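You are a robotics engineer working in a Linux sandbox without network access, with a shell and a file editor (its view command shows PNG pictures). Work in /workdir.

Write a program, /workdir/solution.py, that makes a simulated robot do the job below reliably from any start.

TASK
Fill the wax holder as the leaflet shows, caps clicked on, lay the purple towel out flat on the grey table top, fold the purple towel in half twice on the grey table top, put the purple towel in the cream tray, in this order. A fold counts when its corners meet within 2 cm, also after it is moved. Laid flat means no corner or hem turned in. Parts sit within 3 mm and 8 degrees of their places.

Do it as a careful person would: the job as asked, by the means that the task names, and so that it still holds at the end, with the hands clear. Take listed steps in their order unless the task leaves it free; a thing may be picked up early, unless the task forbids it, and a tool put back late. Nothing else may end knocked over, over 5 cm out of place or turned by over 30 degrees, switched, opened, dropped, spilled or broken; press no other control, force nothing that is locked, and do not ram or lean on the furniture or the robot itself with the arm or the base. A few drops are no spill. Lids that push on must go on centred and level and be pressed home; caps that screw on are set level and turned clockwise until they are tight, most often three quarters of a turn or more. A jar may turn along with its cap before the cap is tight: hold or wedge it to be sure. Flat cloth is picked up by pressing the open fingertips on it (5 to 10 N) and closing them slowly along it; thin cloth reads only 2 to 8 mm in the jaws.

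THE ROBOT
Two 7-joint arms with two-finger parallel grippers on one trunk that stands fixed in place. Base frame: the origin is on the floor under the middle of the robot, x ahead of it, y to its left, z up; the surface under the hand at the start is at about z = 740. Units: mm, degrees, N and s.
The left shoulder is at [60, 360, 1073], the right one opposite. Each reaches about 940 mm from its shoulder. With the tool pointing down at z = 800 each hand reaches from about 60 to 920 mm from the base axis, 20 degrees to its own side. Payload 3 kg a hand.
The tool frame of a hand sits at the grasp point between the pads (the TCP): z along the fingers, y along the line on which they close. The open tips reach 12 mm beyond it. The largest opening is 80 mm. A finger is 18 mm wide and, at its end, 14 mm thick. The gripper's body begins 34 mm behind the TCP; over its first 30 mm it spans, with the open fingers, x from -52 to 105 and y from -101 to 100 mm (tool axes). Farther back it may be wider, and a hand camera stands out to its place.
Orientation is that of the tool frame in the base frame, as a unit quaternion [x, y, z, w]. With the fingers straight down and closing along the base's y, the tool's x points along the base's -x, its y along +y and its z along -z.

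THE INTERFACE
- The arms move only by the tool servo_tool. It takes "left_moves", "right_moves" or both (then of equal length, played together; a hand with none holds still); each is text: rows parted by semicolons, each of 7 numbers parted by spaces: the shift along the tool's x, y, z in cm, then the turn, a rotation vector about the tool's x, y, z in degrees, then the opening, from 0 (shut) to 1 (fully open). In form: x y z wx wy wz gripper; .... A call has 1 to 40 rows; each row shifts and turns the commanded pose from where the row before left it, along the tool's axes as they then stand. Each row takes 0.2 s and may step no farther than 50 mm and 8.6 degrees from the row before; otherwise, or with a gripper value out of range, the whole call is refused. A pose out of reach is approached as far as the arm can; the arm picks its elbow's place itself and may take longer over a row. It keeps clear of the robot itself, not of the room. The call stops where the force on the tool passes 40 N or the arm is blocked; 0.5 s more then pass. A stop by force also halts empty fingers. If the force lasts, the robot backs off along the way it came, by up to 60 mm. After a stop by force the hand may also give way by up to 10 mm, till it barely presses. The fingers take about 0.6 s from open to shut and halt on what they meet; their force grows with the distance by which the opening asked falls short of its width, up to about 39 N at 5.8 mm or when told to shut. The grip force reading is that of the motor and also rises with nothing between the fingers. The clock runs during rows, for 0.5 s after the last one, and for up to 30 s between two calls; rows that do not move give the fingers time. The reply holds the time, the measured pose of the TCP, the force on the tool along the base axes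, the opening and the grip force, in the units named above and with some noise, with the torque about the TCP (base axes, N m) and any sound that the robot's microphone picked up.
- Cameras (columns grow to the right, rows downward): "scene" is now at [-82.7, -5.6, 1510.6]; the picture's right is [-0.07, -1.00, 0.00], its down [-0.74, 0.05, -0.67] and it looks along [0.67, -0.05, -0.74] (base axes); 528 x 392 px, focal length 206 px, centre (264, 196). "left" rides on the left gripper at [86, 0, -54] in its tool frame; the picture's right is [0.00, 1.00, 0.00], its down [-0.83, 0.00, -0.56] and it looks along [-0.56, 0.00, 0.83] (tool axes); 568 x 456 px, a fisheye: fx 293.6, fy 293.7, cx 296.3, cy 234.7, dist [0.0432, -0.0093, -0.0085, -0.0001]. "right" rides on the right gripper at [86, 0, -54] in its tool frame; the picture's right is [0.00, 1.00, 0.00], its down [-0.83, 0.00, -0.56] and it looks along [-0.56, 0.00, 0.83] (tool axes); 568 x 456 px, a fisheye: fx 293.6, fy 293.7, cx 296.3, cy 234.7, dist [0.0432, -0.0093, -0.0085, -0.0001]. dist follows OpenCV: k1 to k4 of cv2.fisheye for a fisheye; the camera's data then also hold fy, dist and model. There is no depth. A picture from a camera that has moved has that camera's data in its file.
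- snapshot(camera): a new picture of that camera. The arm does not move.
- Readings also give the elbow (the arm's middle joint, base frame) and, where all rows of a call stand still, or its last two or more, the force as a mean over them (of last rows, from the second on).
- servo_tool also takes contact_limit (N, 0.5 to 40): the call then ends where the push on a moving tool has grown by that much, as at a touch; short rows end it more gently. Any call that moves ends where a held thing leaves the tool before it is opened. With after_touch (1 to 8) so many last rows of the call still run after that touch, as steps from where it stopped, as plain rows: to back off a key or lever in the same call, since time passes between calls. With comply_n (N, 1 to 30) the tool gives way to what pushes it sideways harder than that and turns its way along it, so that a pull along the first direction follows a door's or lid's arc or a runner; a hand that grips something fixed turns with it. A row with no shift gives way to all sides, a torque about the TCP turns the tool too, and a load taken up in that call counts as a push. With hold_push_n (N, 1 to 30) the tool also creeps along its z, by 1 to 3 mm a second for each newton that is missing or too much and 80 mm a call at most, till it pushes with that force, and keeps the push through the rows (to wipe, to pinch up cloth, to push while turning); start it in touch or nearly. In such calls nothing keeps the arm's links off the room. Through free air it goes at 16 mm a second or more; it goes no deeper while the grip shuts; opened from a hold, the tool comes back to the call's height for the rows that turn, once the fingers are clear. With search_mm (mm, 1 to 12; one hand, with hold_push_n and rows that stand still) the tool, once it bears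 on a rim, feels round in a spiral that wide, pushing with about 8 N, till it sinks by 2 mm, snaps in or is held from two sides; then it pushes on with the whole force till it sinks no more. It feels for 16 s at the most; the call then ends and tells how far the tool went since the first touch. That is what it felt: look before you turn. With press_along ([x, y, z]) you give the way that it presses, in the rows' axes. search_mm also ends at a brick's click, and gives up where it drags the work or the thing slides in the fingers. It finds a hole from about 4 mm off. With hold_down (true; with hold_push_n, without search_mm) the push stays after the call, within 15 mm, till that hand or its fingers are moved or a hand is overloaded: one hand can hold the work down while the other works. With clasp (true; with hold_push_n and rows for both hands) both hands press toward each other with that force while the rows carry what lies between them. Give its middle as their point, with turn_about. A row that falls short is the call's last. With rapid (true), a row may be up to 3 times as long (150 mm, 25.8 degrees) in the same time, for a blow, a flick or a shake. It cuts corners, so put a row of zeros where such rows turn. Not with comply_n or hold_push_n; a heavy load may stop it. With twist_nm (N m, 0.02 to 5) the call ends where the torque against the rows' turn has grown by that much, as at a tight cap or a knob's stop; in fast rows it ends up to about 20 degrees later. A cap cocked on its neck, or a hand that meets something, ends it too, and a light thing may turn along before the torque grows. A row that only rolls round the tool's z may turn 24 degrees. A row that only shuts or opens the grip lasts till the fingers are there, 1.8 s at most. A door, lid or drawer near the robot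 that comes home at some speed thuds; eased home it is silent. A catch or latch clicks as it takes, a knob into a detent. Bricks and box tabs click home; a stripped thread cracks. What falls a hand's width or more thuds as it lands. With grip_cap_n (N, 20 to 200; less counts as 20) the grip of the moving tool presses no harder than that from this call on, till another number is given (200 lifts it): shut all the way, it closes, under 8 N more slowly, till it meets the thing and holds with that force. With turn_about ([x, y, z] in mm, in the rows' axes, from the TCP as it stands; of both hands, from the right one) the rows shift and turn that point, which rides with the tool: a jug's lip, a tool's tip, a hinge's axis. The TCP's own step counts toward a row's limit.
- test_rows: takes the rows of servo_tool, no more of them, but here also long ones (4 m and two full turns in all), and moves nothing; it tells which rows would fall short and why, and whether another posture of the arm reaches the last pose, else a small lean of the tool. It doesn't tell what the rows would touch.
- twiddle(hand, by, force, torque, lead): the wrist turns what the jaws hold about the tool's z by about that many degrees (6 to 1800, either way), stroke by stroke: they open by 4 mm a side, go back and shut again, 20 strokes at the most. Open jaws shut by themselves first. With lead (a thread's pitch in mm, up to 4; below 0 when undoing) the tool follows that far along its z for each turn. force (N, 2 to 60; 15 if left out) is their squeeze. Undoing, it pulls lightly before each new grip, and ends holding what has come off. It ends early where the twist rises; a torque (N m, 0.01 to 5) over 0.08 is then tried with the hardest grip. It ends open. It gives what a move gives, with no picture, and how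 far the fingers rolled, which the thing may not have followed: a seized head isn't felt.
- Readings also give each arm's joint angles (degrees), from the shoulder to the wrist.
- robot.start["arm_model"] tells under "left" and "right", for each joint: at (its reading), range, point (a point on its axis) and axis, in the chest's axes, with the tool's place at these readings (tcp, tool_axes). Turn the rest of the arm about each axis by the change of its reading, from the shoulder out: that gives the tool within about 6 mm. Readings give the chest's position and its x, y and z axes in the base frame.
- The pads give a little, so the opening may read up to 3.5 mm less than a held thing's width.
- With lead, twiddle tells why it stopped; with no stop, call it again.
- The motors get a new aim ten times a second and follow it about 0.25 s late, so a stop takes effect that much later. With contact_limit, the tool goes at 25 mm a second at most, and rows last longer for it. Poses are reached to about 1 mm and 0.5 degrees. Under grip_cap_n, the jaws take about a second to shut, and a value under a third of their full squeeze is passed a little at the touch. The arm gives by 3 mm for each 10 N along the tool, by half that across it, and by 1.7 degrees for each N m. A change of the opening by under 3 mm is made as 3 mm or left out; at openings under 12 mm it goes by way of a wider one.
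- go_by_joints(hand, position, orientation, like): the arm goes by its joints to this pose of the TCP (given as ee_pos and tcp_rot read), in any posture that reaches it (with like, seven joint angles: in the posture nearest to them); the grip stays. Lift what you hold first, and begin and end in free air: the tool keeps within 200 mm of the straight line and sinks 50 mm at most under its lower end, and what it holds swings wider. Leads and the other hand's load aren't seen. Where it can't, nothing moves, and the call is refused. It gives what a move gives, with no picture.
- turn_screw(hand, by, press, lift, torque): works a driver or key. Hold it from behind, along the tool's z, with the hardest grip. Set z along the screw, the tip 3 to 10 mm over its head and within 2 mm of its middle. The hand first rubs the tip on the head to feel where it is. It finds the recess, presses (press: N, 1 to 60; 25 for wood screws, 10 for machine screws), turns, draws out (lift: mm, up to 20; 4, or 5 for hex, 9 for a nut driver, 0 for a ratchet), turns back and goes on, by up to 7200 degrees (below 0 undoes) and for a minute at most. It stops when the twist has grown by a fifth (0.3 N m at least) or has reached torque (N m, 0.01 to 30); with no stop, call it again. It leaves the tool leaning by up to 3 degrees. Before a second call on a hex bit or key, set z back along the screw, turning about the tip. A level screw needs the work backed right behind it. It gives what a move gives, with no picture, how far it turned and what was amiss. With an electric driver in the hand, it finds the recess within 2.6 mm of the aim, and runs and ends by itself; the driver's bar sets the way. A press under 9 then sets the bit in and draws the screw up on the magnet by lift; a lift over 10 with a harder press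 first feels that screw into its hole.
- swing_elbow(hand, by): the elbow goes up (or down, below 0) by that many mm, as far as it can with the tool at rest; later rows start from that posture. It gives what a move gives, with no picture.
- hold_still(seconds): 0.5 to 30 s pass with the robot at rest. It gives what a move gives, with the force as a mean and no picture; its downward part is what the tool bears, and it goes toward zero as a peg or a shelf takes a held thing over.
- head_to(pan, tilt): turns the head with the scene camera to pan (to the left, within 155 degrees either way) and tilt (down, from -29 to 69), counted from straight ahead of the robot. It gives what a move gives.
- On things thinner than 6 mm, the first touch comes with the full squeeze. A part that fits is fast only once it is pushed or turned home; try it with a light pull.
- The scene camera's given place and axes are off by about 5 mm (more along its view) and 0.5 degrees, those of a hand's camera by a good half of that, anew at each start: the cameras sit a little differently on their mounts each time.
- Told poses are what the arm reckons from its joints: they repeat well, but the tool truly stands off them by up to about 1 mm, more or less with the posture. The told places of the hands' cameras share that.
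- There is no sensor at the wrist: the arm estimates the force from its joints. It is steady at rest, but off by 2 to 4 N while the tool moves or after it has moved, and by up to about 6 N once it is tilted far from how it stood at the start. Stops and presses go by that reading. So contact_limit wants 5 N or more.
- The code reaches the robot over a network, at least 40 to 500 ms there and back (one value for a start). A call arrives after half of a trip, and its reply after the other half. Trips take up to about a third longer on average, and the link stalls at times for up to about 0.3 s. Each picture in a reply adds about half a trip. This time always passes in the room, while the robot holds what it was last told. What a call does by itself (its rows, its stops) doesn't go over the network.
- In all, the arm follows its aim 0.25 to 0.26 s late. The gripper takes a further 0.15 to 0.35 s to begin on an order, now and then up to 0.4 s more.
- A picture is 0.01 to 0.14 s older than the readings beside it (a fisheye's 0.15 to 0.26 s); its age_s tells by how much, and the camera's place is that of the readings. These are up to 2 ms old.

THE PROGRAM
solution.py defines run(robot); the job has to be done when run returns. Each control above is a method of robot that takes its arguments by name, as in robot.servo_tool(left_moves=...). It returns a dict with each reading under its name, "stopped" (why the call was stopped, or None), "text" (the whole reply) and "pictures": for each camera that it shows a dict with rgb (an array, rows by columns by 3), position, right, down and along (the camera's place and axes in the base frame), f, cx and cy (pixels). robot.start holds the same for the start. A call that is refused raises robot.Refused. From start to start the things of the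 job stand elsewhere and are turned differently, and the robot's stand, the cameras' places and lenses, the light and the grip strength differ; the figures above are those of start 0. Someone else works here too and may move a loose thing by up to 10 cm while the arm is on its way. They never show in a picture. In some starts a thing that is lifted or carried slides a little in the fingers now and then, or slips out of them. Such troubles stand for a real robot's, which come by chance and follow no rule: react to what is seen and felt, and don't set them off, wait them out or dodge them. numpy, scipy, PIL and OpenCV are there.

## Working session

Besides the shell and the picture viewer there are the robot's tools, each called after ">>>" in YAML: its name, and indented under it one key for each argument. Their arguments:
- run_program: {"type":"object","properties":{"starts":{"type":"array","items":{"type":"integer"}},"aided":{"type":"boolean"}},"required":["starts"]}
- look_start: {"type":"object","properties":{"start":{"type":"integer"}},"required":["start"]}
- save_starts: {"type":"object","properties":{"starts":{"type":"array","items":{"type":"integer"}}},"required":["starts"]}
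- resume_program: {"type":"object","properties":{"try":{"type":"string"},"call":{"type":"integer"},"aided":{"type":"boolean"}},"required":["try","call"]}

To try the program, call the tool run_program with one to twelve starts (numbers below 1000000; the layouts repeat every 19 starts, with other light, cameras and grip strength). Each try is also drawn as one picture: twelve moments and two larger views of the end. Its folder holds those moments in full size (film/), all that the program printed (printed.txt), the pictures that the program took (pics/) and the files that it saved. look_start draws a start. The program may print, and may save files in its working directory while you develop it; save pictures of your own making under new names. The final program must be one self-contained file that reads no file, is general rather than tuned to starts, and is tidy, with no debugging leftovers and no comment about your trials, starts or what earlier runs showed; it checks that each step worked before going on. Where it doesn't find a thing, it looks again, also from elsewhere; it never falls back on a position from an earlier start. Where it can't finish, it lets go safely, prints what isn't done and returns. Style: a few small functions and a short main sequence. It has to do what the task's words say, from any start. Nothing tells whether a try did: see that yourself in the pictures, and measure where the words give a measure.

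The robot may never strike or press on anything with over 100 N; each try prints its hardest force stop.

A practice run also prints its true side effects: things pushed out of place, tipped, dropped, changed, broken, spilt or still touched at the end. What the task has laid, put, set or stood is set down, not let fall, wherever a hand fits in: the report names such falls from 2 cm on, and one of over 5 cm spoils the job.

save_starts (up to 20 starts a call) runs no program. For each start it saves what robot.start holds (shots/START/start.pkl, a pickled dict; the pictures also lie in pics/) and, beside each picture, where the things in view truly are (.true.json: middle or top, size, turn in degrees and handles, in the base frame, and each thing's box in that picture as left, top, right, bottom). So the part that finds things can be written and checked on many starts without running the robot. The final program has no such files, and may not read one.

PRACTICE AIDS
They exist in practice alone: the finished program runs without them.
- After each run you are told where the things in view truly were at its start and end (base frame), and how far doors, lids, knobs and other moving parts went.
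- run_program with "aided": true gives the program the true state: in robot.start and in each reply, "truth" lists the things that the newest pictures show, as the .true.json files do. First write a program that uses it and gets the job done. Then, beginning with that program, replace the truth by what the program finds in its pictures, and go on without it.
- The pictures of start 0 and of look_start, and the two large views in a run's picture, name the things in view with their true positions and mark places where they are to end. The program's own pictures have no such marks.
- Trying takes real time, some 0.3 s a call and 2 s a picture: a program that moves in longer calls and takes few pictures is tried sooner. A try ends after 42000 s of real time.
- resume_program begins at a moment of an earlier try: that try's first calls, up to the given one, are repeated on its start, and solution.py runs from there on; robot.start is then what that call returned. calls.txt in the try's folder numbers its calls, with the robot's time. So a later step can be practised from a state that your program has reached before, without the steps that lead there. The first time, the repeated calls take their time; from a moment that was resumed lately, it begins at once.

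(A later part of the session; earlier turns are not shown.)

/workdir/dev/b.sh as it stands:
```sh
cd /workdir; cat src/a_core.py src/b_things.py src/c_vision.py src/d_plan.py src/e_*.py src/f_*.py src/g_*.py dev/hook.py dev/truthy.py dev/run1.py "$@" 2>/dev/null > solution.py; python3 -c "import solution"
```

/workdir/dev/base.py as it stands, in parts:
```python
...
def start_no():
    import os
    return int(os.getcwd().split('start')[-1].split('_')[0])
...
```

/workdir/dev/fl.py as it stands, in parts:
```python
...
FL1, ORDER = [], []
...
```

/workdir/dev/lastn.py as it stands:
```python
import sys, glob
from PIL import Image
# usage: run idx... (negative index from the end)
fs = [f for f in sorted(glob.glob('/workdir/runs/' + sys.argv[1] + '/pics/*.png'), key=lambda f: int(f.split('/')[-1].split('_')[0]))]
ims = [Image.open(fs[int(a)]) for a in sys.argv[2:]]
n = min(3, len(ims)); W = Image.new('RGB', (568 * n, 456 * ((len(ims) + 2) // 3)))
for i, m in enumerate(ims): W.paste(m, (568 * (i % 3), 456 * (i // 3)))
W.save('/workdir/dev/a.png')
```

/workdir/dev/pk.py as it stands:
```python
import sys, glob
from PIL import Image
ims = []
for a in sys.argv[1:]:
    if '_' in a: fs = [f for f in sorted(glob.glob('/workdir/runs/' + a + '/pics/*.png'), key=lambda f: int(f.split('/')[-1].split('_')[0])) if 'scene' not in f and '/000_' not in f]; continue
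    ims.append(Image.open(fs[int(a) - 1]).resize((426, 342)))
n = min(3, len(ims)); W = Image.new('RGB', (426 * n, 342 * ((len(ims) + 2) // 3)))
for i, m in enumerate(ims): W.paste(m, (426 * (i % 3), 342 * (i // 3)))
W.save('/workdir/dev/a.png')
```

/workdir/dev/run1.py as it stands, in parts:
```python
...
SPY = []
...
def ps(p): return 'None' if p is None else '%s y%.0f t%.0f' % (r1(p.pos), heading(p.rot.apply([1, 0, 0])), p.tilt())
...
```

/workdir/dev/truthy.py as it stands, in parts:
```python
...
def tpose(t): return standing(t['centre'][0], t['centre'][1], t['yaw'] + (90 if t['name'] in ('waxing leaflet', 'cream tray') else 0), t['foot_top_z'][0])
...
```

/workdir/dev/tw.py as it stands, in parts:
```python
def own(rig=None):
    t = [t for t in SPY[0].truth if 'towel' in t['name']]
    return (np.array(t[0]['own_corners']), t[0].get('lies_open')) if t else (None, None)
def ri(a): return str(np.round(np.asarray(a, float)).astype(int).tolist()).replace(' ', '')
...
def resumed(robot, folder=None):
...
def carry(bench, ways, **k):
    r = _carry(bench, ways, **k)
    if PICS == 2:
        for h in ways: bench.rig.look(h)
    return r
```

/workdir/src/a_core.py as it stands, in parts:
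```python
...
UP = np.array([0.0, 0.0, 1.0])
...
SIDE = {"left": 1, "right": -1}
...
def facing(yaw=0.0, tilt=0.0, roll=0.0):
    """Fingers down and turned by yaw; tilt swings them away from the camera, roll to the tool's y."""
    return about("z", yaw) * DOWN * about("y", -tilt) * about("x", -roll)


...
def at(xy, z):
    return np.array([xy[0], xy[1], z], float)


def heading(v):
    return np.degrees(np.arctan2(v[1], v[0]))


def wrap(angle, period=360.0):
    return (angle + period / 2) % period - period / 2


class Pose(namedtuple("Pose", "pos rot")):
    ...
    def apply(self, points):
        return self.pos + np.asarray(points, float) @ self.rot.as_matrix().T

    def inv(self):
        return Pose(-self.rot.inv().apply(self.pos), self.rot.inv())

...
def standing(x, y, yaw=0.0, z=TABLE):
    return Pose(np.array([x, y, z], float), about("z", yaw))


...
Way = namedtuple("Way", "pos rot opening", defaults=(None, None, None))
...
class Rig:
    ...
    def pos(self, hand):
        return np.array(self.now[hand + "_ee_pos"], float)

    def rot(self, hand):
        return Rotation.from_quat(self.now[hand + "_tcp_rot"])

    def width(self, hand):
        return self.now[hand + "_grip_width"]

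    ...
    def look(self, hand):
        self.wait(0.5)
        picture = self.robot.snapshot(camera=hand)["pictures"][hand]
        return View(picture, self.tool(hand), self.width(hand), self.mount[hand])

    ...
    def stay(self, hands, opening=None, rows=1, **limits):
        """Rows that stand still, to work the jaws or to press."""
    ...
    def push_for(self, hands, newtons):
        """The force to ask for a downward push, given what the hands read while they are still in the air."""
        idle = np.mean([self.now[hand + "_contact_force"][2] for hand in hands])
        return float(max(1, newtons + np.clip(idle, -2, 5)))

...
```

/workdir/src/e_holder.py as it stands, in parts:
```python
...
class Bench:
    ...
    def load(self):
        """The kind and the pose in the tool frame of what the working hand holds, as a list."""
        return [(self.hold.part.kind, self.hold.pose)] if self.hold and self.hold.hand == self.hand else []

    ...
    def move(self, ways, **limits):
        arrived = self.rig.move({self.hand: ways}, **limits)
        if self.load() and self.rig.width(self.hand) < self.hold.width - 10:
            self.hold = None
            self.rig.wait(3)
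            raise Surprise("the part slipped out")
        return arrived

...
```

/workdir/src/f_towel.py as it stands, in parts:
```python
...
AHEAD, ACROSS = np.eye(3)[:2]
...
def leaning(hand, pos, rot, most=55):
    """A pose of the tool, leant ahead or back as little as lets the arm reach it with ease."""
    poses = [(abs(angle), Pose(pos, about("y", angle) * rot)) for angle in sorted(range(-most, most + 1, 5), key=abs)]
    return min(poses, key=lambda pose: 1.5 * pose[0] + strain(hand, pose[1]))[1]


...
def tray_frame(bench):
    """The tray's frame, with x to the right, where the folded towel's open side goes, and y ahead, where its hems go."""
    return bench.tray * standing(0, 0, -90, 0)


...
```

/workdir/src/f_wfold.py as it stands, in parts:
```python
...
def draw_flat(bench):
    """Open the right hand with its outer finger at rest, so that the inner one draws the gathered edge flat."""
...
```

View /workdir/dev/b.png

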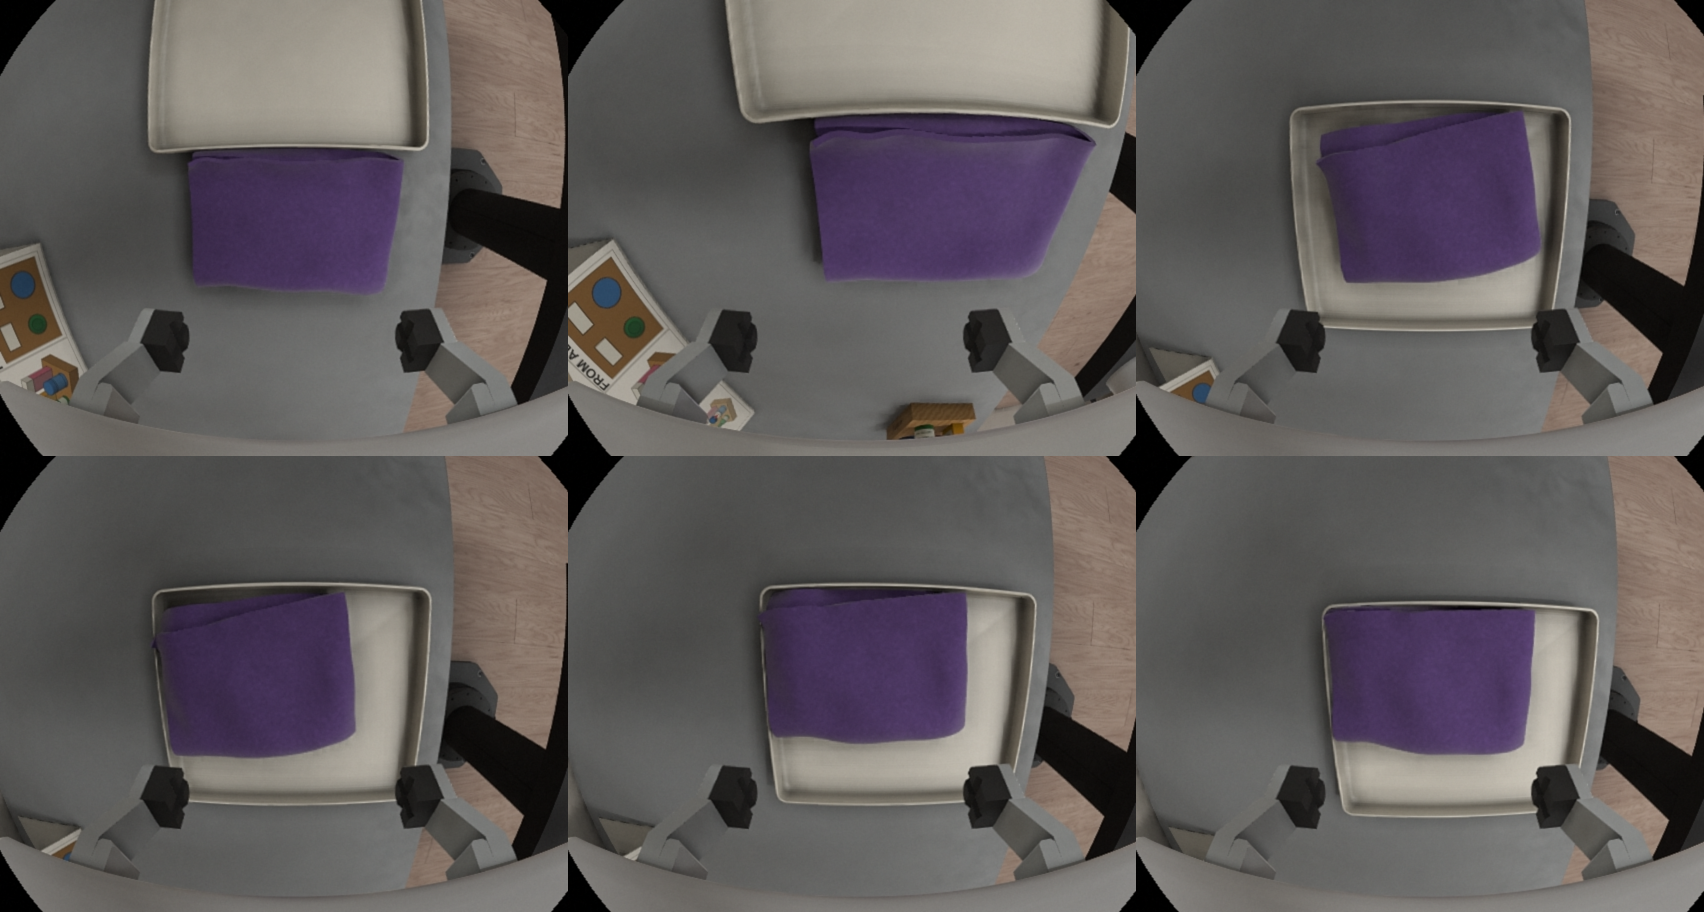

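View /workdir/dev/a.png

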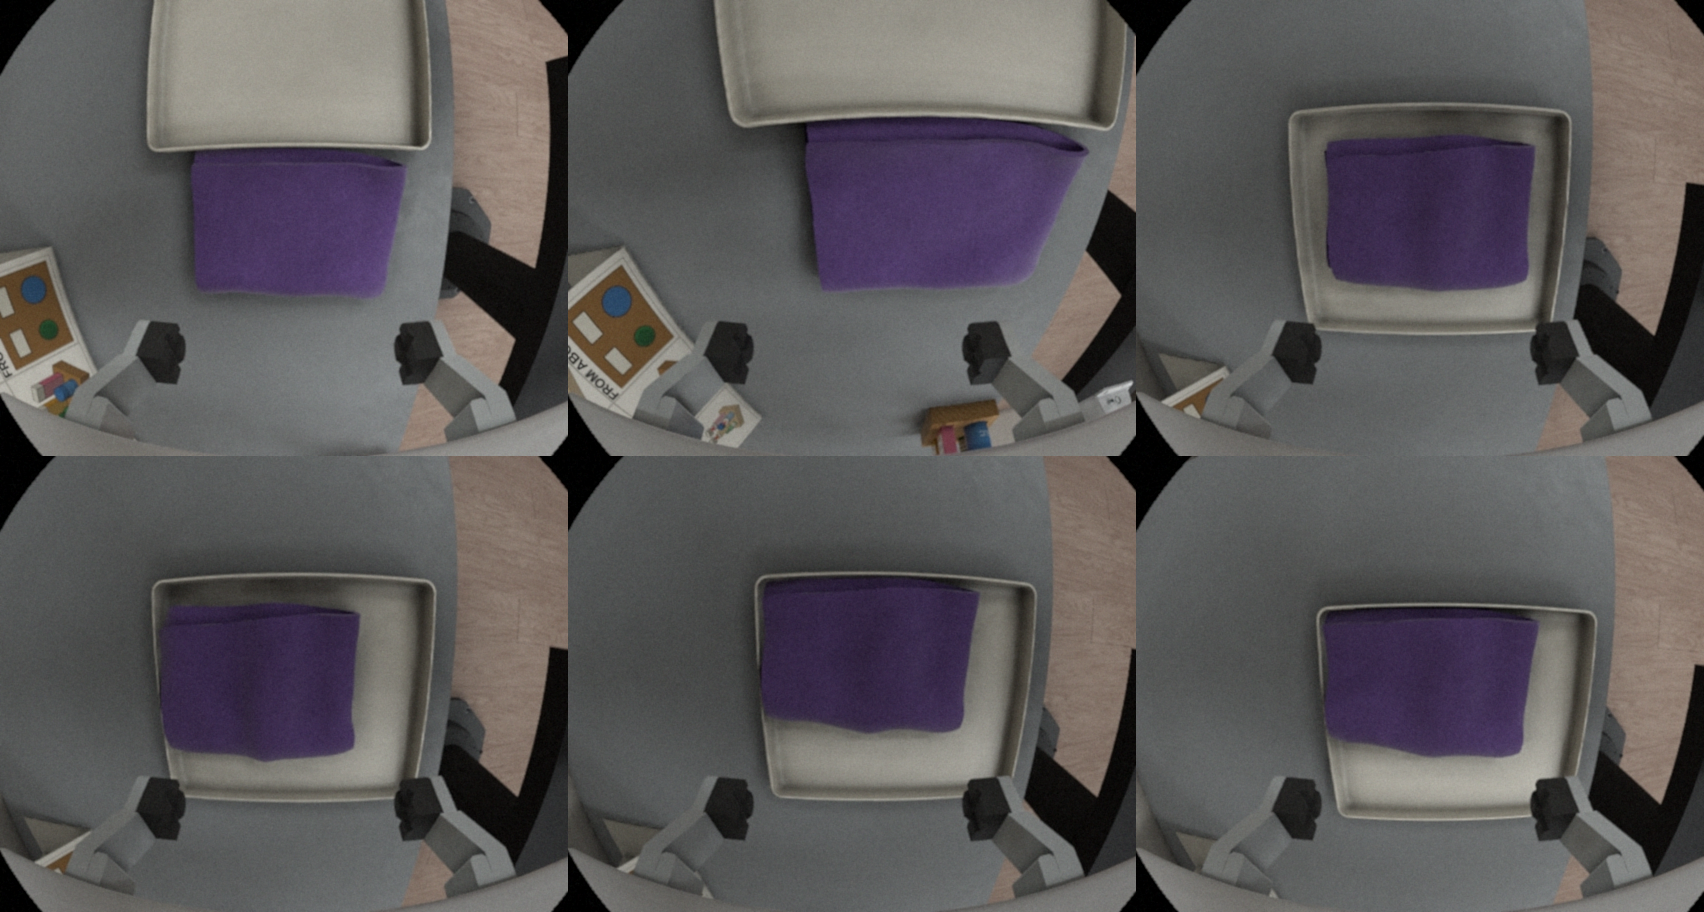

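```bash
cd /workdir && grep -n "def tray_frame" -A22 src/*.py | cut -d- -f3- ; grep -n "def carry" -A22 src/f_towel.py; grep -n "def leaning" -A16 src/*.py; grep -n "def calibrate_right" -A16 src/*.py; grep -n "class Bench" -A75 src/e_holder.py; cat dev/x30.py | head -40
```

```text
src/f_towel.py:24:def tray_frame(bench):
    """The tray's frame, with x to the right, where the folded towel's open side goes, and y ahead, where its hems go."""
    return bench.tray * standing(0, 0, -90, 0)


def from_tray(bench, points):
    return tray_frame(bench).inv().apply(np.insert(points, 2, TABLE, axis=1))[:, :2]


def within_rim(bench, points):
    """How far points lie inside the tray's rim."""
    return (TRAY_HALF - abs(from_tray(bench, points))).min(1)


def leaflet_foot(bench, y):
    """How far ahead the towel can lie at a place in the lane."""
    ends = bench.leaflet.apply(LEAFLET.solids[0].corners[[2, 1]])
    return np.interp([y - TOWEL_WIDTH / 2, y + TOWEL_WIDTH / 2], ends[:, 1], ends[:, 0]).min()


def far_limit(bench, y):
    """How far ahead the upright hands can work at a place in the lane."""
    return min(745, leaflet_foot(bench, y) - 105)
62:def carry(bench, ways, **limits):
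63-    """Move hands that hold the towel."""
64-    arrived = bench.rig.move(ways, **{"step": 18, **limits})
65-    if not all(bench.rig.holds(hand) for hand in ways):
66-        raise Surprise("the towel slipped out")
67-    return arrived
68-
69-
70-def look_down(bench):
71-    """The views of both hands from above the towel."""
72-    rig, above = bench.rig, at(np.clip(bench.towel, [400, -330], [720, 250]), 1000)
73-
74-    def hover():
75-        return rig.move({hand: [Way(at(rig.pos(hand), max(rig.pos(hand)[2], 950))),
76-                                Way(*leaning(hand, above + 110 * side * ACROSS, facing(-90 * side, -10)), 80)]
77-                         for hand, side in SIDE.items()})
78-
79-    arrived = hover()
80-    for hand in sorted(SIDE, key=lambda hand: rig.pos(hand)[0]):
81-        if not arrived or rig.wound(hand, 70):
82-            bench.park(hand)
83-            arrived = hover()
84-    return [rig.look(hand) for hand in SIDE]
src/f_towel.py:13:def leaning(hand, pos, rot, most=55):
src/f_towel.py-14-    """A pose of the tool, leant ahead or back as little as lets the arm reach it with ease."""
src/f_towel.py-15-    poses = [(abs(angle), Pose(pos, about("y", angle) * rot)) for angle in sorted(range(-most, most + 1, 5), key=abs)]
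src/f_towel.py-16-    return min(poses, key=lambda pose: 1.5 * pose[0] + strain(hand, pose[1]))[1]
src/f_towel.py-17-
src/f_towel.py-18-
src/f_towel.py-19-def lane_of(bench):
src/f_towel.py-20-    """The right and left bounds of the free stretch of table between the tray and the holder."""
src/f_towel.py-21-    return bench.tray.apply(TRAY.skin)[:, 1].max(), bench.holder.apply(HOLDER.skin)[:, 1].min()
src/f_towel.py-22-
src/f_towel.py-23-
src/f_towel.py-24-def tray_frame(bench):
src/f_towel.py-25-    """The tray's frame, with x to the right, where the folded towel's open side goes, and y ahead, where its hems go."""
src/f_towel.py-26-    return bench.tray * standing(0, 0, -90, 0)
src/f_towel.py-27-
src/f_towel.py-28-
src/f_towel.py-29-def from_tray(bench, points):
src/e_holder.py:123:def calibrate_right(bench):
src/e_holder.py-124-    for height in (950, 1000, HIGH):
src/e_holder.py-125-        bench.use("right")
src/e_holder.py-126-        out = (bench.holder.pos - SHOULDER["right"]) * [1, 1, 0]
src/e_holder.py-127-        short = max(150, np.linalg.norm(out) - 700)
src/e_holder.py-128-        x, y, _ = bench.holder.pos - short * unit(out)
src/e_holder.py-129-        tilt = heading([height - 720, short + 86]) - 48
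src/e_holder.py-130-        views = bench.views_from([(x, y, heading(out) + turn, tilt) for turn in (-55, 0, 55)], height)
src/e_holder.py-131-        if calibrated(views, bench.holder, bench.things([HOLDER]), np.zeros(6)):
src/e_holder.py-132-            return
src/e_holder.py-133-        survey(bench)
src/e_holder.py-134-    raise Failed("the right hand's camera does not show the holder")
src/e_holder.py-135-
src/e_holder.py-136-
src/e_holder.py-137-def find_tray(bench):
src/e_holder.py-138-    """Find the tray by its tint and its light rim."""
src/e_holder.py-139-    bench.use("right")
18:class Bench:
19-    """What is known of the things on the table, and the one hand that works among them at a time."""
20-
21-    def __init__(self, rig):
22-        self.rig, self.hand = rig, "right"
23-        self.parts = [Part(*step) for step in STEPS]
24-        self.corner = self.holder = self.leaflet = self.tray = self.hold = self.towel = self.place = None
25-        self.cloth, self.views = np.zeros((0, 3)), []
26-
27-    def tool(self):
28-        return self.rig.tool(self.hand)
29-
30-    def load(self):
31-        """The kind and the pose in the tool frame of what the working hand holds, as a list."""
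32-        return [(self.hold.part.kind, self.hold.pose)] if self.hold and self.hold.hand == self.hand else []
33-
34-    def things(self, without=()):
35-        found = [(HOLDER, self.holder), (LEAFLET, self.leaflet), (TRAY, self.tray)]
36-        for part in self.parts:
37-            pose = self.holder * part.seat if part.placed else part.pose
38-            found.append((part.kind, None if part in without else pose))
39-        return [(kind, pose) for kind, pose in found if pose is not None and kind not in without]
40-
41-    def in_view(self, without=()):
42-        """The things that may hide something in a picture, the held part too."""
43-        return self.things(without) + [(kind, self.tool() * pose) for kind, pose in self.load()]
44-
45-    def space(self, without=(), hand=None):
46-        points = [pose.apply(kind.skin) for kind, pose in self.things(without)]
47-        return Space(hand or self.hand, np.concatenate([self.cloth, *points]))
48-
49-    def filled_holder(self):
50-        return Kind("holder", HOLDER.solids + [solid.shifted(part.seat.pos) for part in self.parts if part.placed
51-                                               for solid in part.kind.solids])
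52-
53-    def base_of(self, part):
54-        """The part that a cap goes on."""
55-        return next((other for other in self.parts[:self.parts.index(part)]
56-                     if np.allclose(other.seat.pos[:2], part.seat.pos[:2])), None)
57-
58-    def route_to(self, end, opening=None):
59-        ways = self.space().route(self.tool(), end, *[pose.apply(kind.skin) for kind, pose in self.load()])
60-        return [ways[0], ways[1]._replace(opening=opening), *ways[2:]]
61-
62-    def move(self, ways, **limits):
63-        arrived = self.rig.move({self.hand: ways}, **limits)
64-        if self.load() and self.rig.width(self.hand) < self.hold.width - 10:
65-            self.hold = None
66-            self.rig.wait(3)
67-            raise Surprise("the part slipped out")
68-        return arrived
69-
70-    def follow(self, ways, **limits):
71-        if not self.move(ways, **limits):
72-            raise Surprise("the hand did not arrive")
73-
74-    def rise(self):
75-        self.move([Way(self.tool().pos + 30 * UP)], step=8)
76-        self.move([Way(at(self.tool().pos, max(self.tool().pos[2], ABOVE_PARTS + 25)))])
77-
78-    def draw_back(self):
79-        """Draw the hand out a little from under or over the other arm."""
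80-        (pos, rot), space, shoulder = self.tool(), self.space(), SHOULDER[self.hand]
81-        shifts = product((-60, 0, 60), np.array([0, 40, 90]) * SIDE[self.hand], (-30, 10, 120))
82-        poses = [Pose(pos + shift, rot) for shift in shifts]
83-        for _, pose in ranked((space.cost(pose, 80) + np.linalg.norm(pose.pos - shoulder), pose) for pose in poses):
84-            if self.rig.can(self.hand, [Way(*pose)]):
85-                return self.move([Way(*pose)])
86-
87-    def park(self, hand):
88-        """Take a hand to its side, keeping low on the way so as to pass under the other arm."""
89-        self.hand = hand
90-        for _ in range(4):
91-            ways = self.route_to(Pose(at(PARKED[hand], ABOVE_PARTS + 25), facing()))
92-            if self.move([*ways[:-1], Way(PARKED[hand])]) or "other arm" not in self.rig.now["text"]:
93-                break
def show(bench, tag=''):
    o = _ss(bench); t = own()[0]
    if t is None: return o
    if not ORDER: ORDER[:] = list(np.argsort(t[:, 2]))
    p = tray_frame(bench).inv().apply(t[ORDER])
    print(tag, ri(p), 'gap %.0f 3d %.0f' % (max(np.linalg.norm((a - b)[:2]) for a in p for b in p), max(np.linalg.norm(a - b) for a in p for b in p))); return o
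def pat(bench, outline, off=(22, 22), n=5, op=0, by=(0, 0)):
    rig, frame = bench.rig, tray_frame(bench)
    spot = frame.apply(at(from_tray(bench, outline).max(0) - off, 22))
    start = leaning("right", spot, frame.rot * facing(180), 30)
    rig.move({"right": [Way(*start.raised(100), op), Way(*start.raised(45))]})
    rig.move({"right": [Way(*start)]}, step=5, contact_limit=5)
    rig.stay(["right"], rows=5, hold_push_n=n); z = rig.pos('right')[2]
    if any(by): rig.move({"right": [Way(rig.pos("right") + frame.rot.apply([*by, 0]))]}, step=3, hold_push_n=n)
    rig.move({"right": [Way(rig.pos("right") + 80 * UP)]}, step=10)
    return show(bench, 'pat z%.0f' % z)
def side(bench):
    f = tray_frame(bench); c = own()[0].mean(0)
    bench.rig.move({'right': [Way(at(c, 900) + [0, -50, 0], facing(-90, -10), 80), Way(at(c, 800) + [0, -50, 0])]}); bench.rig.look('right')
    bench.rig.move({'right': [Way(at(c, 930) + [0, -50, 0])]})
def centre(bench, outline, by):
    f = tray_frame(bench)
    start = Pose(at(corners_in(outline).mean(0), PINCH_LEVEL + 18), f.rot * facing(180))
    slide(bench, {"right": start}, {"right": [Way(start.pos + f.rot.apply([*by, 0]), start.rot)]})
    return show(bench, 'centre')
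def run(robot):
    bench = resumed(robot); bench.use('right'); bench.towel = bench.tray.pos[:2]; o = show(bench); side(bench)
    o = centre(bench, o, (-25, 0)); o = centre(bench, o, (-25, 0)); side(bench); o = centre(bench, o, (45, 0))
    o = even_up(bench, o, [(axis, TRAY_HALF[axis] - 3) for axis in (1, 0)]); show(bench)
```

```bash
cd /workdir && cat > dev/x32.py <<'E'
FOLDER = {467: '122_start448', 466: '123_start447'}
def tell(bench, tag, cam='right', loud=True):
    rig = bench.rig; rig.look(cam); t = own()[0]
    if t is None: print(tag, 'none'); return
    if not ORDER: ORDER[:] = list(np.argsort(t[:, 2]))
    f = tray_frame(bench).inv(); p = f.apply(t[ORDER])
    gap = max(np.linalg.norm((a - b)[:2]) for a in p for b in p)
    if loud: print('%s d%d' % (tag, SPY[0].k), ri(p), 'gap %.0f' % gap, 'tcp', ri(f.apply(rig.pos('right'))), 'w', rig.width('right'))
    return gap
def begin(robot):
    bench = resumed(robot, FOLDER.get(start_no())); rig = bench.rig
    rig.look('right'); bench.tray = tpose([t for t in SPY[0].truth if 'tray' in t['name']][0])
    if abs(wrap(heading(bench.tray.rot.apply([1, 0, 0])))) > 90: bench.tray = bench.tray * standing(0, 0, 180, 0)
    bench.towel = np.array([t for t in SPY[0].truth if 'towel' in t['name']][0]['centre'][:2])
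    rig.mount = {h: np.zeros(6) for h in SIDE}
    return bench
def run(robot):
    bench = begin(robot); rig = bench.rig; rig.opening['right'] = 0
    print(ps(bench.tray)); tell(bench, 'scooped')
    frame, start = tray_frame(bench), rig.pos("right")
    rig.move({'left': [Way(at(start + [0, 300, 0], 950), facing(-90, 20)), Way(at(start + [0, 230, 0], 800), facing(-90, 35))]}); tell(bench, 'side', 'left', False)
    lift = [Way(at(start - inward * AHEAD, z)) for inward, z in ((5, 805), (60, 905), (120, 990))]
    lay = [Way(*leaning("right", at(frame.apply([28, 105 - inward, 0]), z), frame.rot * facing(180)))
           for inward, z in ((170, 990), (170, 905), (110, 850), (50, 805), (0, 776))]
    for ways, tag in ((lift[:1], 'l1'), (lift[1:2], 'l2'), (lift[2:] + lay[:1], 'over'), (lay[1:4], 'lay'), (lay[4:], 'down')):
        carry(bench, {'right': ways}, turn=6); tell(bench, tag, 'left')
    tell(bench, '', 'right', False)
    draw_flat(bench); tell(bench, 'flat')
E
sh dev/b.sh dev/tw.py dev/fl.py dev/x32.py; ls runs/122_start448/state.pkl runs/123_start447/state.pkl; python3 -c "
import pickle,numpy as np
from scipy.spatial.transform import Rotation as R
s=pickle.load(open('runs/122_start448/state.pkl','rb')); print(s[3][0], R.from_quat(s[3][1]).as_euler('xyz',degrees=True))"
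```

```text
runs/122_start448/state.pkl
runs/123_start447/state.pkl
[ 615.59919887 -285.30439875  740.        ] [ 0.          0.         -0.11066397]
```

>>> resume_program:
  try: "125_start467"
  call: 636
  aided: true

```text
start 467: the program crashed; ended at 1228 s after 2 calls; force stops 0; side effects: wx towel is still touched; picture: runs/126_start467/film.png
truly, at the start (base frame, mm): wooden holder middle [577.0, 380.0, 757.0], turned 74.0 degrees; yellow wax cartridge middle [858.0, 294.0, 800.0], turned -14.0 degrees; pink wax cartridge middle [631.0, 234.0, 800.0], turned 77.0 degrees; green oil bottle middle [624.0, 553.0, 788.0], turned 77.0 degrees; blue talc shaker middle [530.0, 542.0, 780.0], turned -76.0 degrees; cartridge cap middle [865.0, 204.0, 753.0], turned 161.0 degrees; cartridge cap middle [693.0, 381.0, 753.0], turned 106.0 degrees; talc cap middle [780.0, 394.0, 748.0], turned -166.0 degrees; purple towel middle [600.0, 13.0, 767.0], its own corners [[545.0, -63.0, 743.0], [637.0, 16.0, 742.0], [686.0, 141.0, 756.0], [466.0, 31.0, 745.0]], 27% lying open; grey table top top [810.0, 50.0, 740.0], turned -90.0 degrees; cream tray inside top [615.0, -285.0, 744.0], turned -90.0 degrees; cream tray middle [615.0, -285.0, 754.0], turned -90.0 degrees
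truly, at the end (base frame, mm): wooden holder middle [578.0, 380.0, 757.0], turned 74.0 degrees; yellow wax cartridge middle [538.0, 354.0, 806.0], turned -106.0 degrees; pink wax cartridge middle [558.0, 424.0, 806.0], turned 74.0 degrees; green oil bottle middle [593.0, 338.0, 794.0], turned 16.0 degrees; blue talc shaker middle [613.0, 408.0, 786.0], turned -150.0 degrees; cartridge cap middle [538.0, 354.0, 859.0], turned -105.0 degrees; cartridge cap middle [558.0, 424.0, 859.0], turned 74.0 degrees; talc cap middle [613.0, 408.0, 825.0], turned 163.0 degrees; purple towel middle [604.0, -97.0, 756.0], its own corners [[665.0, -148.0, 752.0], [671.0, -157.0, 789.0], [678.0, -163.0, 756.0], [663.0, -158.0, 763.0]], 22% lying open; grey table top top [810.0, 50.0, 740.0], turned -90.0 degrees; cream tray inside top [615.0, -286.0, 744.0], turned -90.0 degrees; cream tray middle [615.0, -286.0, 754.0], turned -90.0 degrees
Traceback (most recent call last):
  File "solution.py", line 2269, in run
    bench = begin(robot); rig = bench.rig; rig.opening['right'] = 0
  File "solution.py", line 2263, in begin
    rig.look('right'); bench.tray = tpose([t for t in SPY[0].truth if 'tray' in t['name']][0])
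                                    ~~~~~^^^^^^^^^^^^^^^^^^^^^^^^^^^^^^^^^^^^^^^^^^^^^^^^^^^^^
  File "solution.py", line 2091, in tpose
    def tpose(t): return standing(t['centre'][0], t['centre'][1], t['yaw'] + (90 if t['name'] in ('waxing leaflet', 'cream tray') else 0), t['foot_top_z'][0])
                                  ~^^^^^^^^^^
KeyError: 'centre'
```

```bash
cd /workdir && sed -i "s/if 'tray' in t\['name'\]\]\[0\])/if 'tray' in t['name'] and 'centre' in t][0])/" dev/x32.py && sh dev/b.sh dev/tw.py dev/fl.py dev/x32.py
```

```text
(no output)
```

>>> resume_program:
  try: "125_start467"
  call: 636
  aided: true

```text
start 467: the program ran to its end; ended at 1266 s after 29 calls; force stops 0; side effects: none; picture: runs/127_start467/film.png
truly, at the start (base frame, mm): wooden holder middle [577.0, 380.0, 757.0], turned 74.0 degrees; yellow wax cartridge middle [858.0, 294.0, 800.0], turned -14.0 degrees; pink wax cartridge middle [631.0, 234.0, 800.0], turned 77.0 degrees; green oil bottle middle [624.0, 553.0, 788.0], turned 77.0 degrees; blue talc shaker middle [530.0, 542.0, 780.0], turned -76.0 degrees; cartridge cap middle [865.0, 204.0, 753.0], turned 161.0 degrees; cartridge cap middle [693.0, 381.0, 753.0], turned 106.0 degrees; talc cap middle [780.0, 394.0, 748.0], turned -166.0 degrees; purple towel middle [600.0, 13.0, 767.0], its own corners [[545.0, -63.0, 743.0], [637.0, 16.0, 742.0], [686.0, 141.0, 756.0], [466.0, 31.0, 745.0]], 27% lying open; grey table top top [810.0, 50.0, 740.0], turned -90.0 degrees; cream tray inside top [615.0, -285.0, 744.0], turned -90.0 degrees; cream tray middle [615.0, -285.0, 754.0], turned -90.0 degrees
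truly, at the end (base frame, mm): wooden holder middle [578.0, 380.0, 757.0], turned 74.0 degrees; yellow wax cartridge middle [538.0, 354.0, 806.0], turned -106.0 degrees; pink wax cartridge middle [558.0, 424.0, 806.0], turned 74.0 degrees; green oil bottle middle [593.0, 338.0, 794.0], turned 16.0 degrees; cartridge cap middle [538.0, 354.0, 859.0], turned -105.0 degrees; cartridge cap middle [558.0, 424.0, 859.0], turned 74.0 degrees; talc cap middle [613.0, 408.0, 825.0], turned 163.0 degrees; purple towel middle [616.0, -304.0, 758.0], its own corners [[689.0, -356.0, 747.0], [719.0, -350.0, 770.0], [723.0, -375.0, 751.0], [719.0, -370.0, 747.0]], 27% lying open; grey table top top [810.0, 50.0, 740.0], turned -90.0 degrees; cream tray inside top [615.0, -286.0, 744.0], turned -90.0 degrees; cream tray middle [615.0, -286.0, 754.0], turned -90.0 degrees; waxing leaflet middle [1032.0, 148.0, 873.0], turned -84.0 degrees
[615.0,-286.0,740.0] y0 t0
scooped d2 [[-138,50,12],[-123,63,16],[-128,48,23],[-129,56,49]] gap 20 tcp [-173,35,22] w 13.6
l1 d4 [[-140,45,51],[-117,53,57],[-129,43,57],[-128,50,86]] gap 24 tcp [-172,28,60] w 12.5
l2 d5 [[-141,-7,156],[-116,-3,160],[-130,-10,162],[-129,-2,192]] gap 25 tcp [-173,-25,164] w 12.5
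over d6 [[57,-34,246],[80,-30,254],[66,-33,242],[72,-51,283]] gap 23 tcp [28,-66,249] w 11.5
lay d7 [[57,84,45],[78,92,70],[63,88,57],[71,69,99]] gap 24 tcp [27,55,65] w 11.5
down d8 [[65,132,18],[77,142,43],[69,134,33],[71,118,71]] gap 25 tcp [28,104,36] w 11.5
flat d10 [[70,74,7],[89,108,11],[84,104,7],[64,104,30]] gap 39 tcp [28,69,118] w 79.8
```

```bash
cd /workdir && python3 dev/lastn.py 127_start467 -9 -8 -7 -6 -2 -1
```

```text
(no output)
```

View /workdir/dev/a.png

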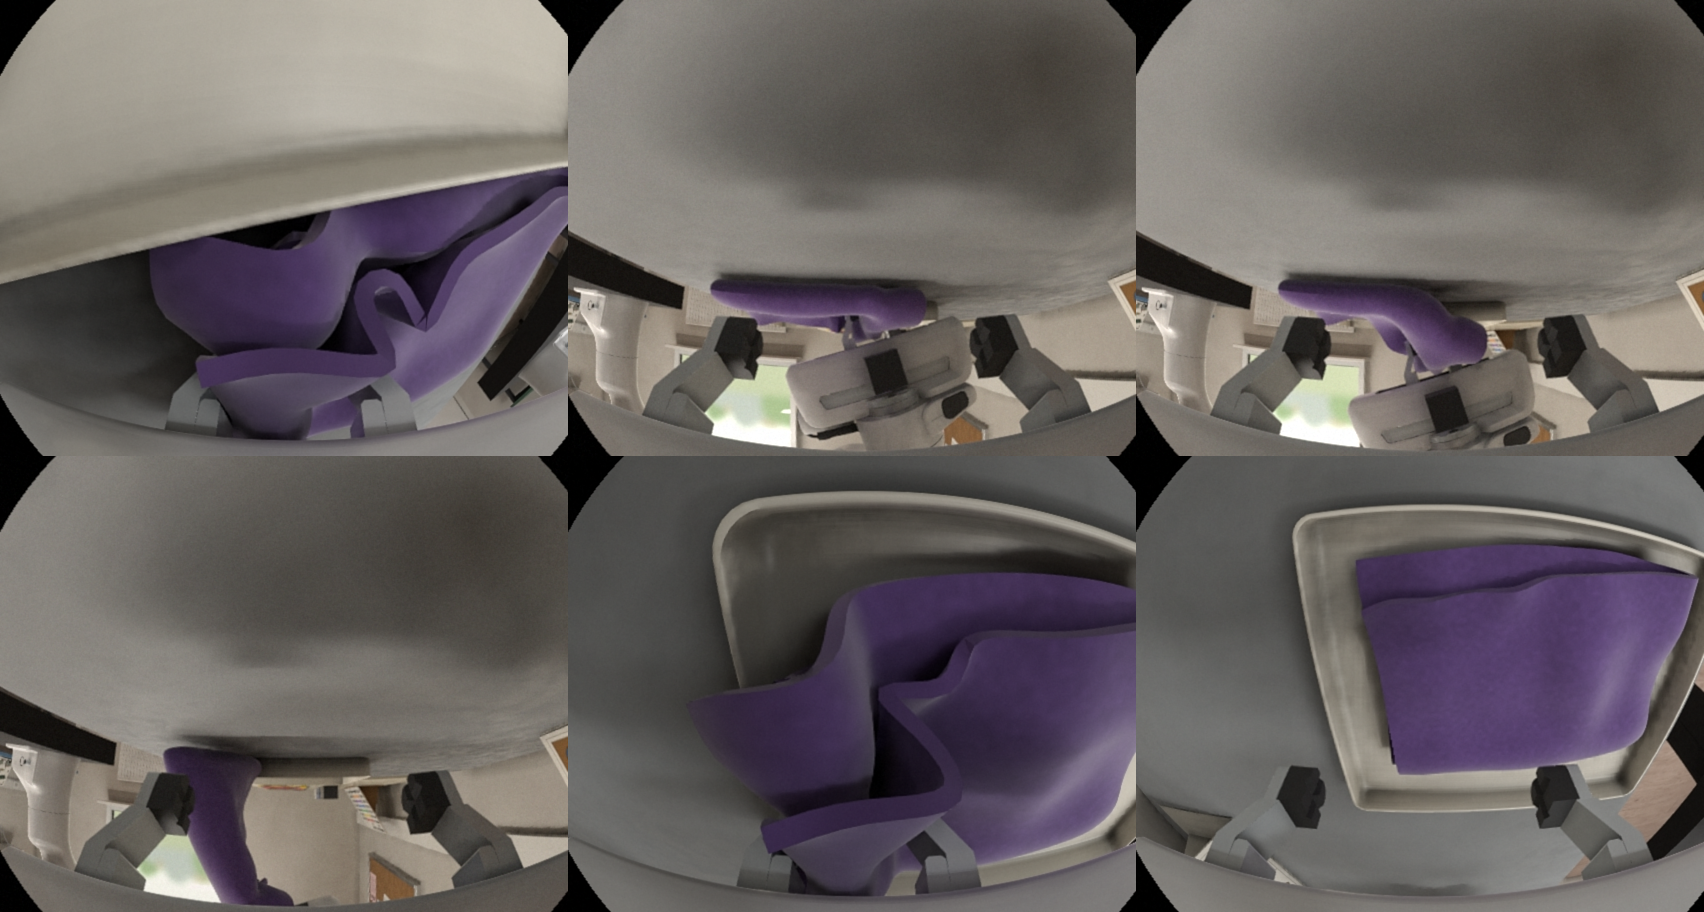

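```bash
cd /workdir && python3 - <<'E'
s=open('dev/x32.py').read()
s=s[:s.index('def run(robot)')]
open('dev/x32.py','w').write(s)
E
cat > dev/x33.py <<'E'
def run(robot):
    bench = begin(robot); rig = bench.rig; rig.opening['right'] = 0
    tell(bench, 'scooped')
    frame, start = tray_frame(bench), rig.pos("right")
    lift = [Way(at(start - inward * AHEAD, z)) for inward, z in ((5, 805), (60, 905), (120, 990))]
    lay = [Way(*leaning("right", at(frame.apply([28, 105 - inward, 0]), z), frame.rot * facing(180)))
           for inward, z in ((170, 990), (170, 905), (110, 850), (50, 805), (0, 776))]
    carry(bench, {'right': lift + lay}, turn=6); tell(bench, 'down')
    push = rig.push_for(["right"], 4); print('push', push)
    rig.stay(["right"], rows=4, hold_push_n=push); tell(bench, 'pressed')
    tool = rig.tool('right')
    for bys in ((2, 4), (6, 8, 10), (12, 14, 16), (18, 20, 22), (24, 26, 28), (30, 32, 34, 36)):
        rig.move({"right": [Way(at(tool.apply([0, by, 0]), rig.pos('right')[2]), opening=min(80, 20 + 2 * by)) for by in bys]}, hold_push_n=push); tell(bench, 'by %d' % bys[-1])
    rig.move({"right": [Way(rig.pos("right") + 90 * UP)]}, step=15); tell(bench, 'flat')
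E
sh dev/b.sh dev/tw.py dev/fl.py dev/x32.py dev/x33.py
```

```text
(no output)
```

>>> resume_program:
  try: "125_start467"
  call: 636
  aided: true

```text
start 467: the program ran to its end; ended at 1263 s after 32 calls; force stops 0; side effects: none; picture: runs/128_start467/film.png
truly, at the start (base frame, mm): wooden holder middle [577.0, 380.0, 757.0], turned 74.0 degrees; yellow wax cartridge middle [858.0, 294.0, 800.0], turned -14.0 degrees; pink wax cartridge middle [631.0, 234.0, 800.0], turned 77.0 degrees; green oil bottle middle [624.0, 553.0, 788.0], turned 77.0 degrees; blue talc shaker middle [530.0, 542.0, 780.0], turned -76.0 degrees; cartridge cap middle [865.0, 204.0, 753.0], turned 161.0 degrees; cartridge cap middle [693.0, 381.0, 753.0], turned 106.0 degrees; talc cap middle [780.0, 394.0, 748.0], turned -166.0 degrees; purple towel middle [600.0, 13.0, 767.0], its own corners [[545.0, -63.0, 743.0], [637.0, 16.0, 742.0], [686.0, 141.0, 756.0], [466.0, 31.0, 745.0]], 27% lying open; grey table top top [810.0, 50.0, 740.0], turned -90.0 degrees; cream tray inside top [615.0, -285.0, 744.0], turned -90.0 degrees; cream tray middle [615.0, -285.0, 754.0], turned -90.0 degrees
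truly, at the end (base frame, mm): wooden holder middle [578.0, 380.0, 757.0], turned 74.0 degrees; yellow wax cartridge middle [538.0, 354.0, 806.0], turned -106.0 degrees; pink wax cartridge middle [558.0, 424.0, 806.0], turned 74.0 degrees; green oil bottle middle [593.0, 338.0, 794.0], turned 16.0 degrees; blue talc shaker middle [613.0, 408.0, 786.0], turned -150.0 degrees; cartridge cap middle [538.0, 354.0, 859.0], turned -105.0 degrees; cartridge cap middle [558.0, 424.0, 859.0], turned 74.0 degrees; talc cap middle [613.0, 408.0, 825.0], turned 163.0 degrees; purple towel middle [615.0, -305.0, 757.0], its own corners [[687.0, -357.0, 747.0], [718.0, -351.0, 770.0], [723.0, -375.0, 751.0], [718.0, -371.0, 747.0]], 27% lying open; grey table top top [810.0, 50.0, 740.0], turned -90.0 degrees; cream tray inside top [615.0, -286.0, 744.0], turned -90.0 degrees; cream tray middle [615.0, -286.0, 754.0], turned -90.0 degrees
scooped d2 [[-138,50,12],[-123,63,16],[-128,48,23],[-129,56,49]] gap 20 tcp [-173,35,22] w 13.6
down d3 [[65,132,17],[78,143,43],[70,134,33],[72,118,71]] gap 26 tcp [29,105,36] w 11.5
push 6.3
pressed d4 [[66,132,17],[78,143,41],[70,134,33],[72,118,69]] gap 26 tcp [29,105,34] w 11.5
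by 4 d5 [[65,131,10],[73,149,33],[72,132,30],[69,125,64]] gap 24 tcp [29,101,32] w 27.5
by 10 d6 [[69,120,7],[77,146,31],[76,131,25],[68,122,61]] gap 27 tcp [29,96,30] w 39.4
by 16 d7 [[69,106,7],[83,137,31],[80,128,18],[67,116,57]] gap 34 tcp [29,89,29] w 51.8
by 22 d8 [[69,94,7],[84,128,13],[81,122,9],[68,114,43]] gap 37 tcp [29,83,29] w 63.7
by 28 d9 [[69,81,7],[88,117,11],[84,112,7],[65,110,32]] gap 41 tcp [29,77,29] w 76.2
by 36 d10 [[70,71,7],[88,107,11],[84,102,7],[65,100,32]] gap 40 tcp [29,69,29] w 79.7
flat d11 [[71,72,7],[89,108,11],[85,103,7],[65,103,30]] gap 40 tcp [29,68,116] w 80.0
```

```bash
cd /workdir && python3 dev/pk.py 128_start467 3 4 5 6 7 8 9 10 11
```

```text
(no output)
```

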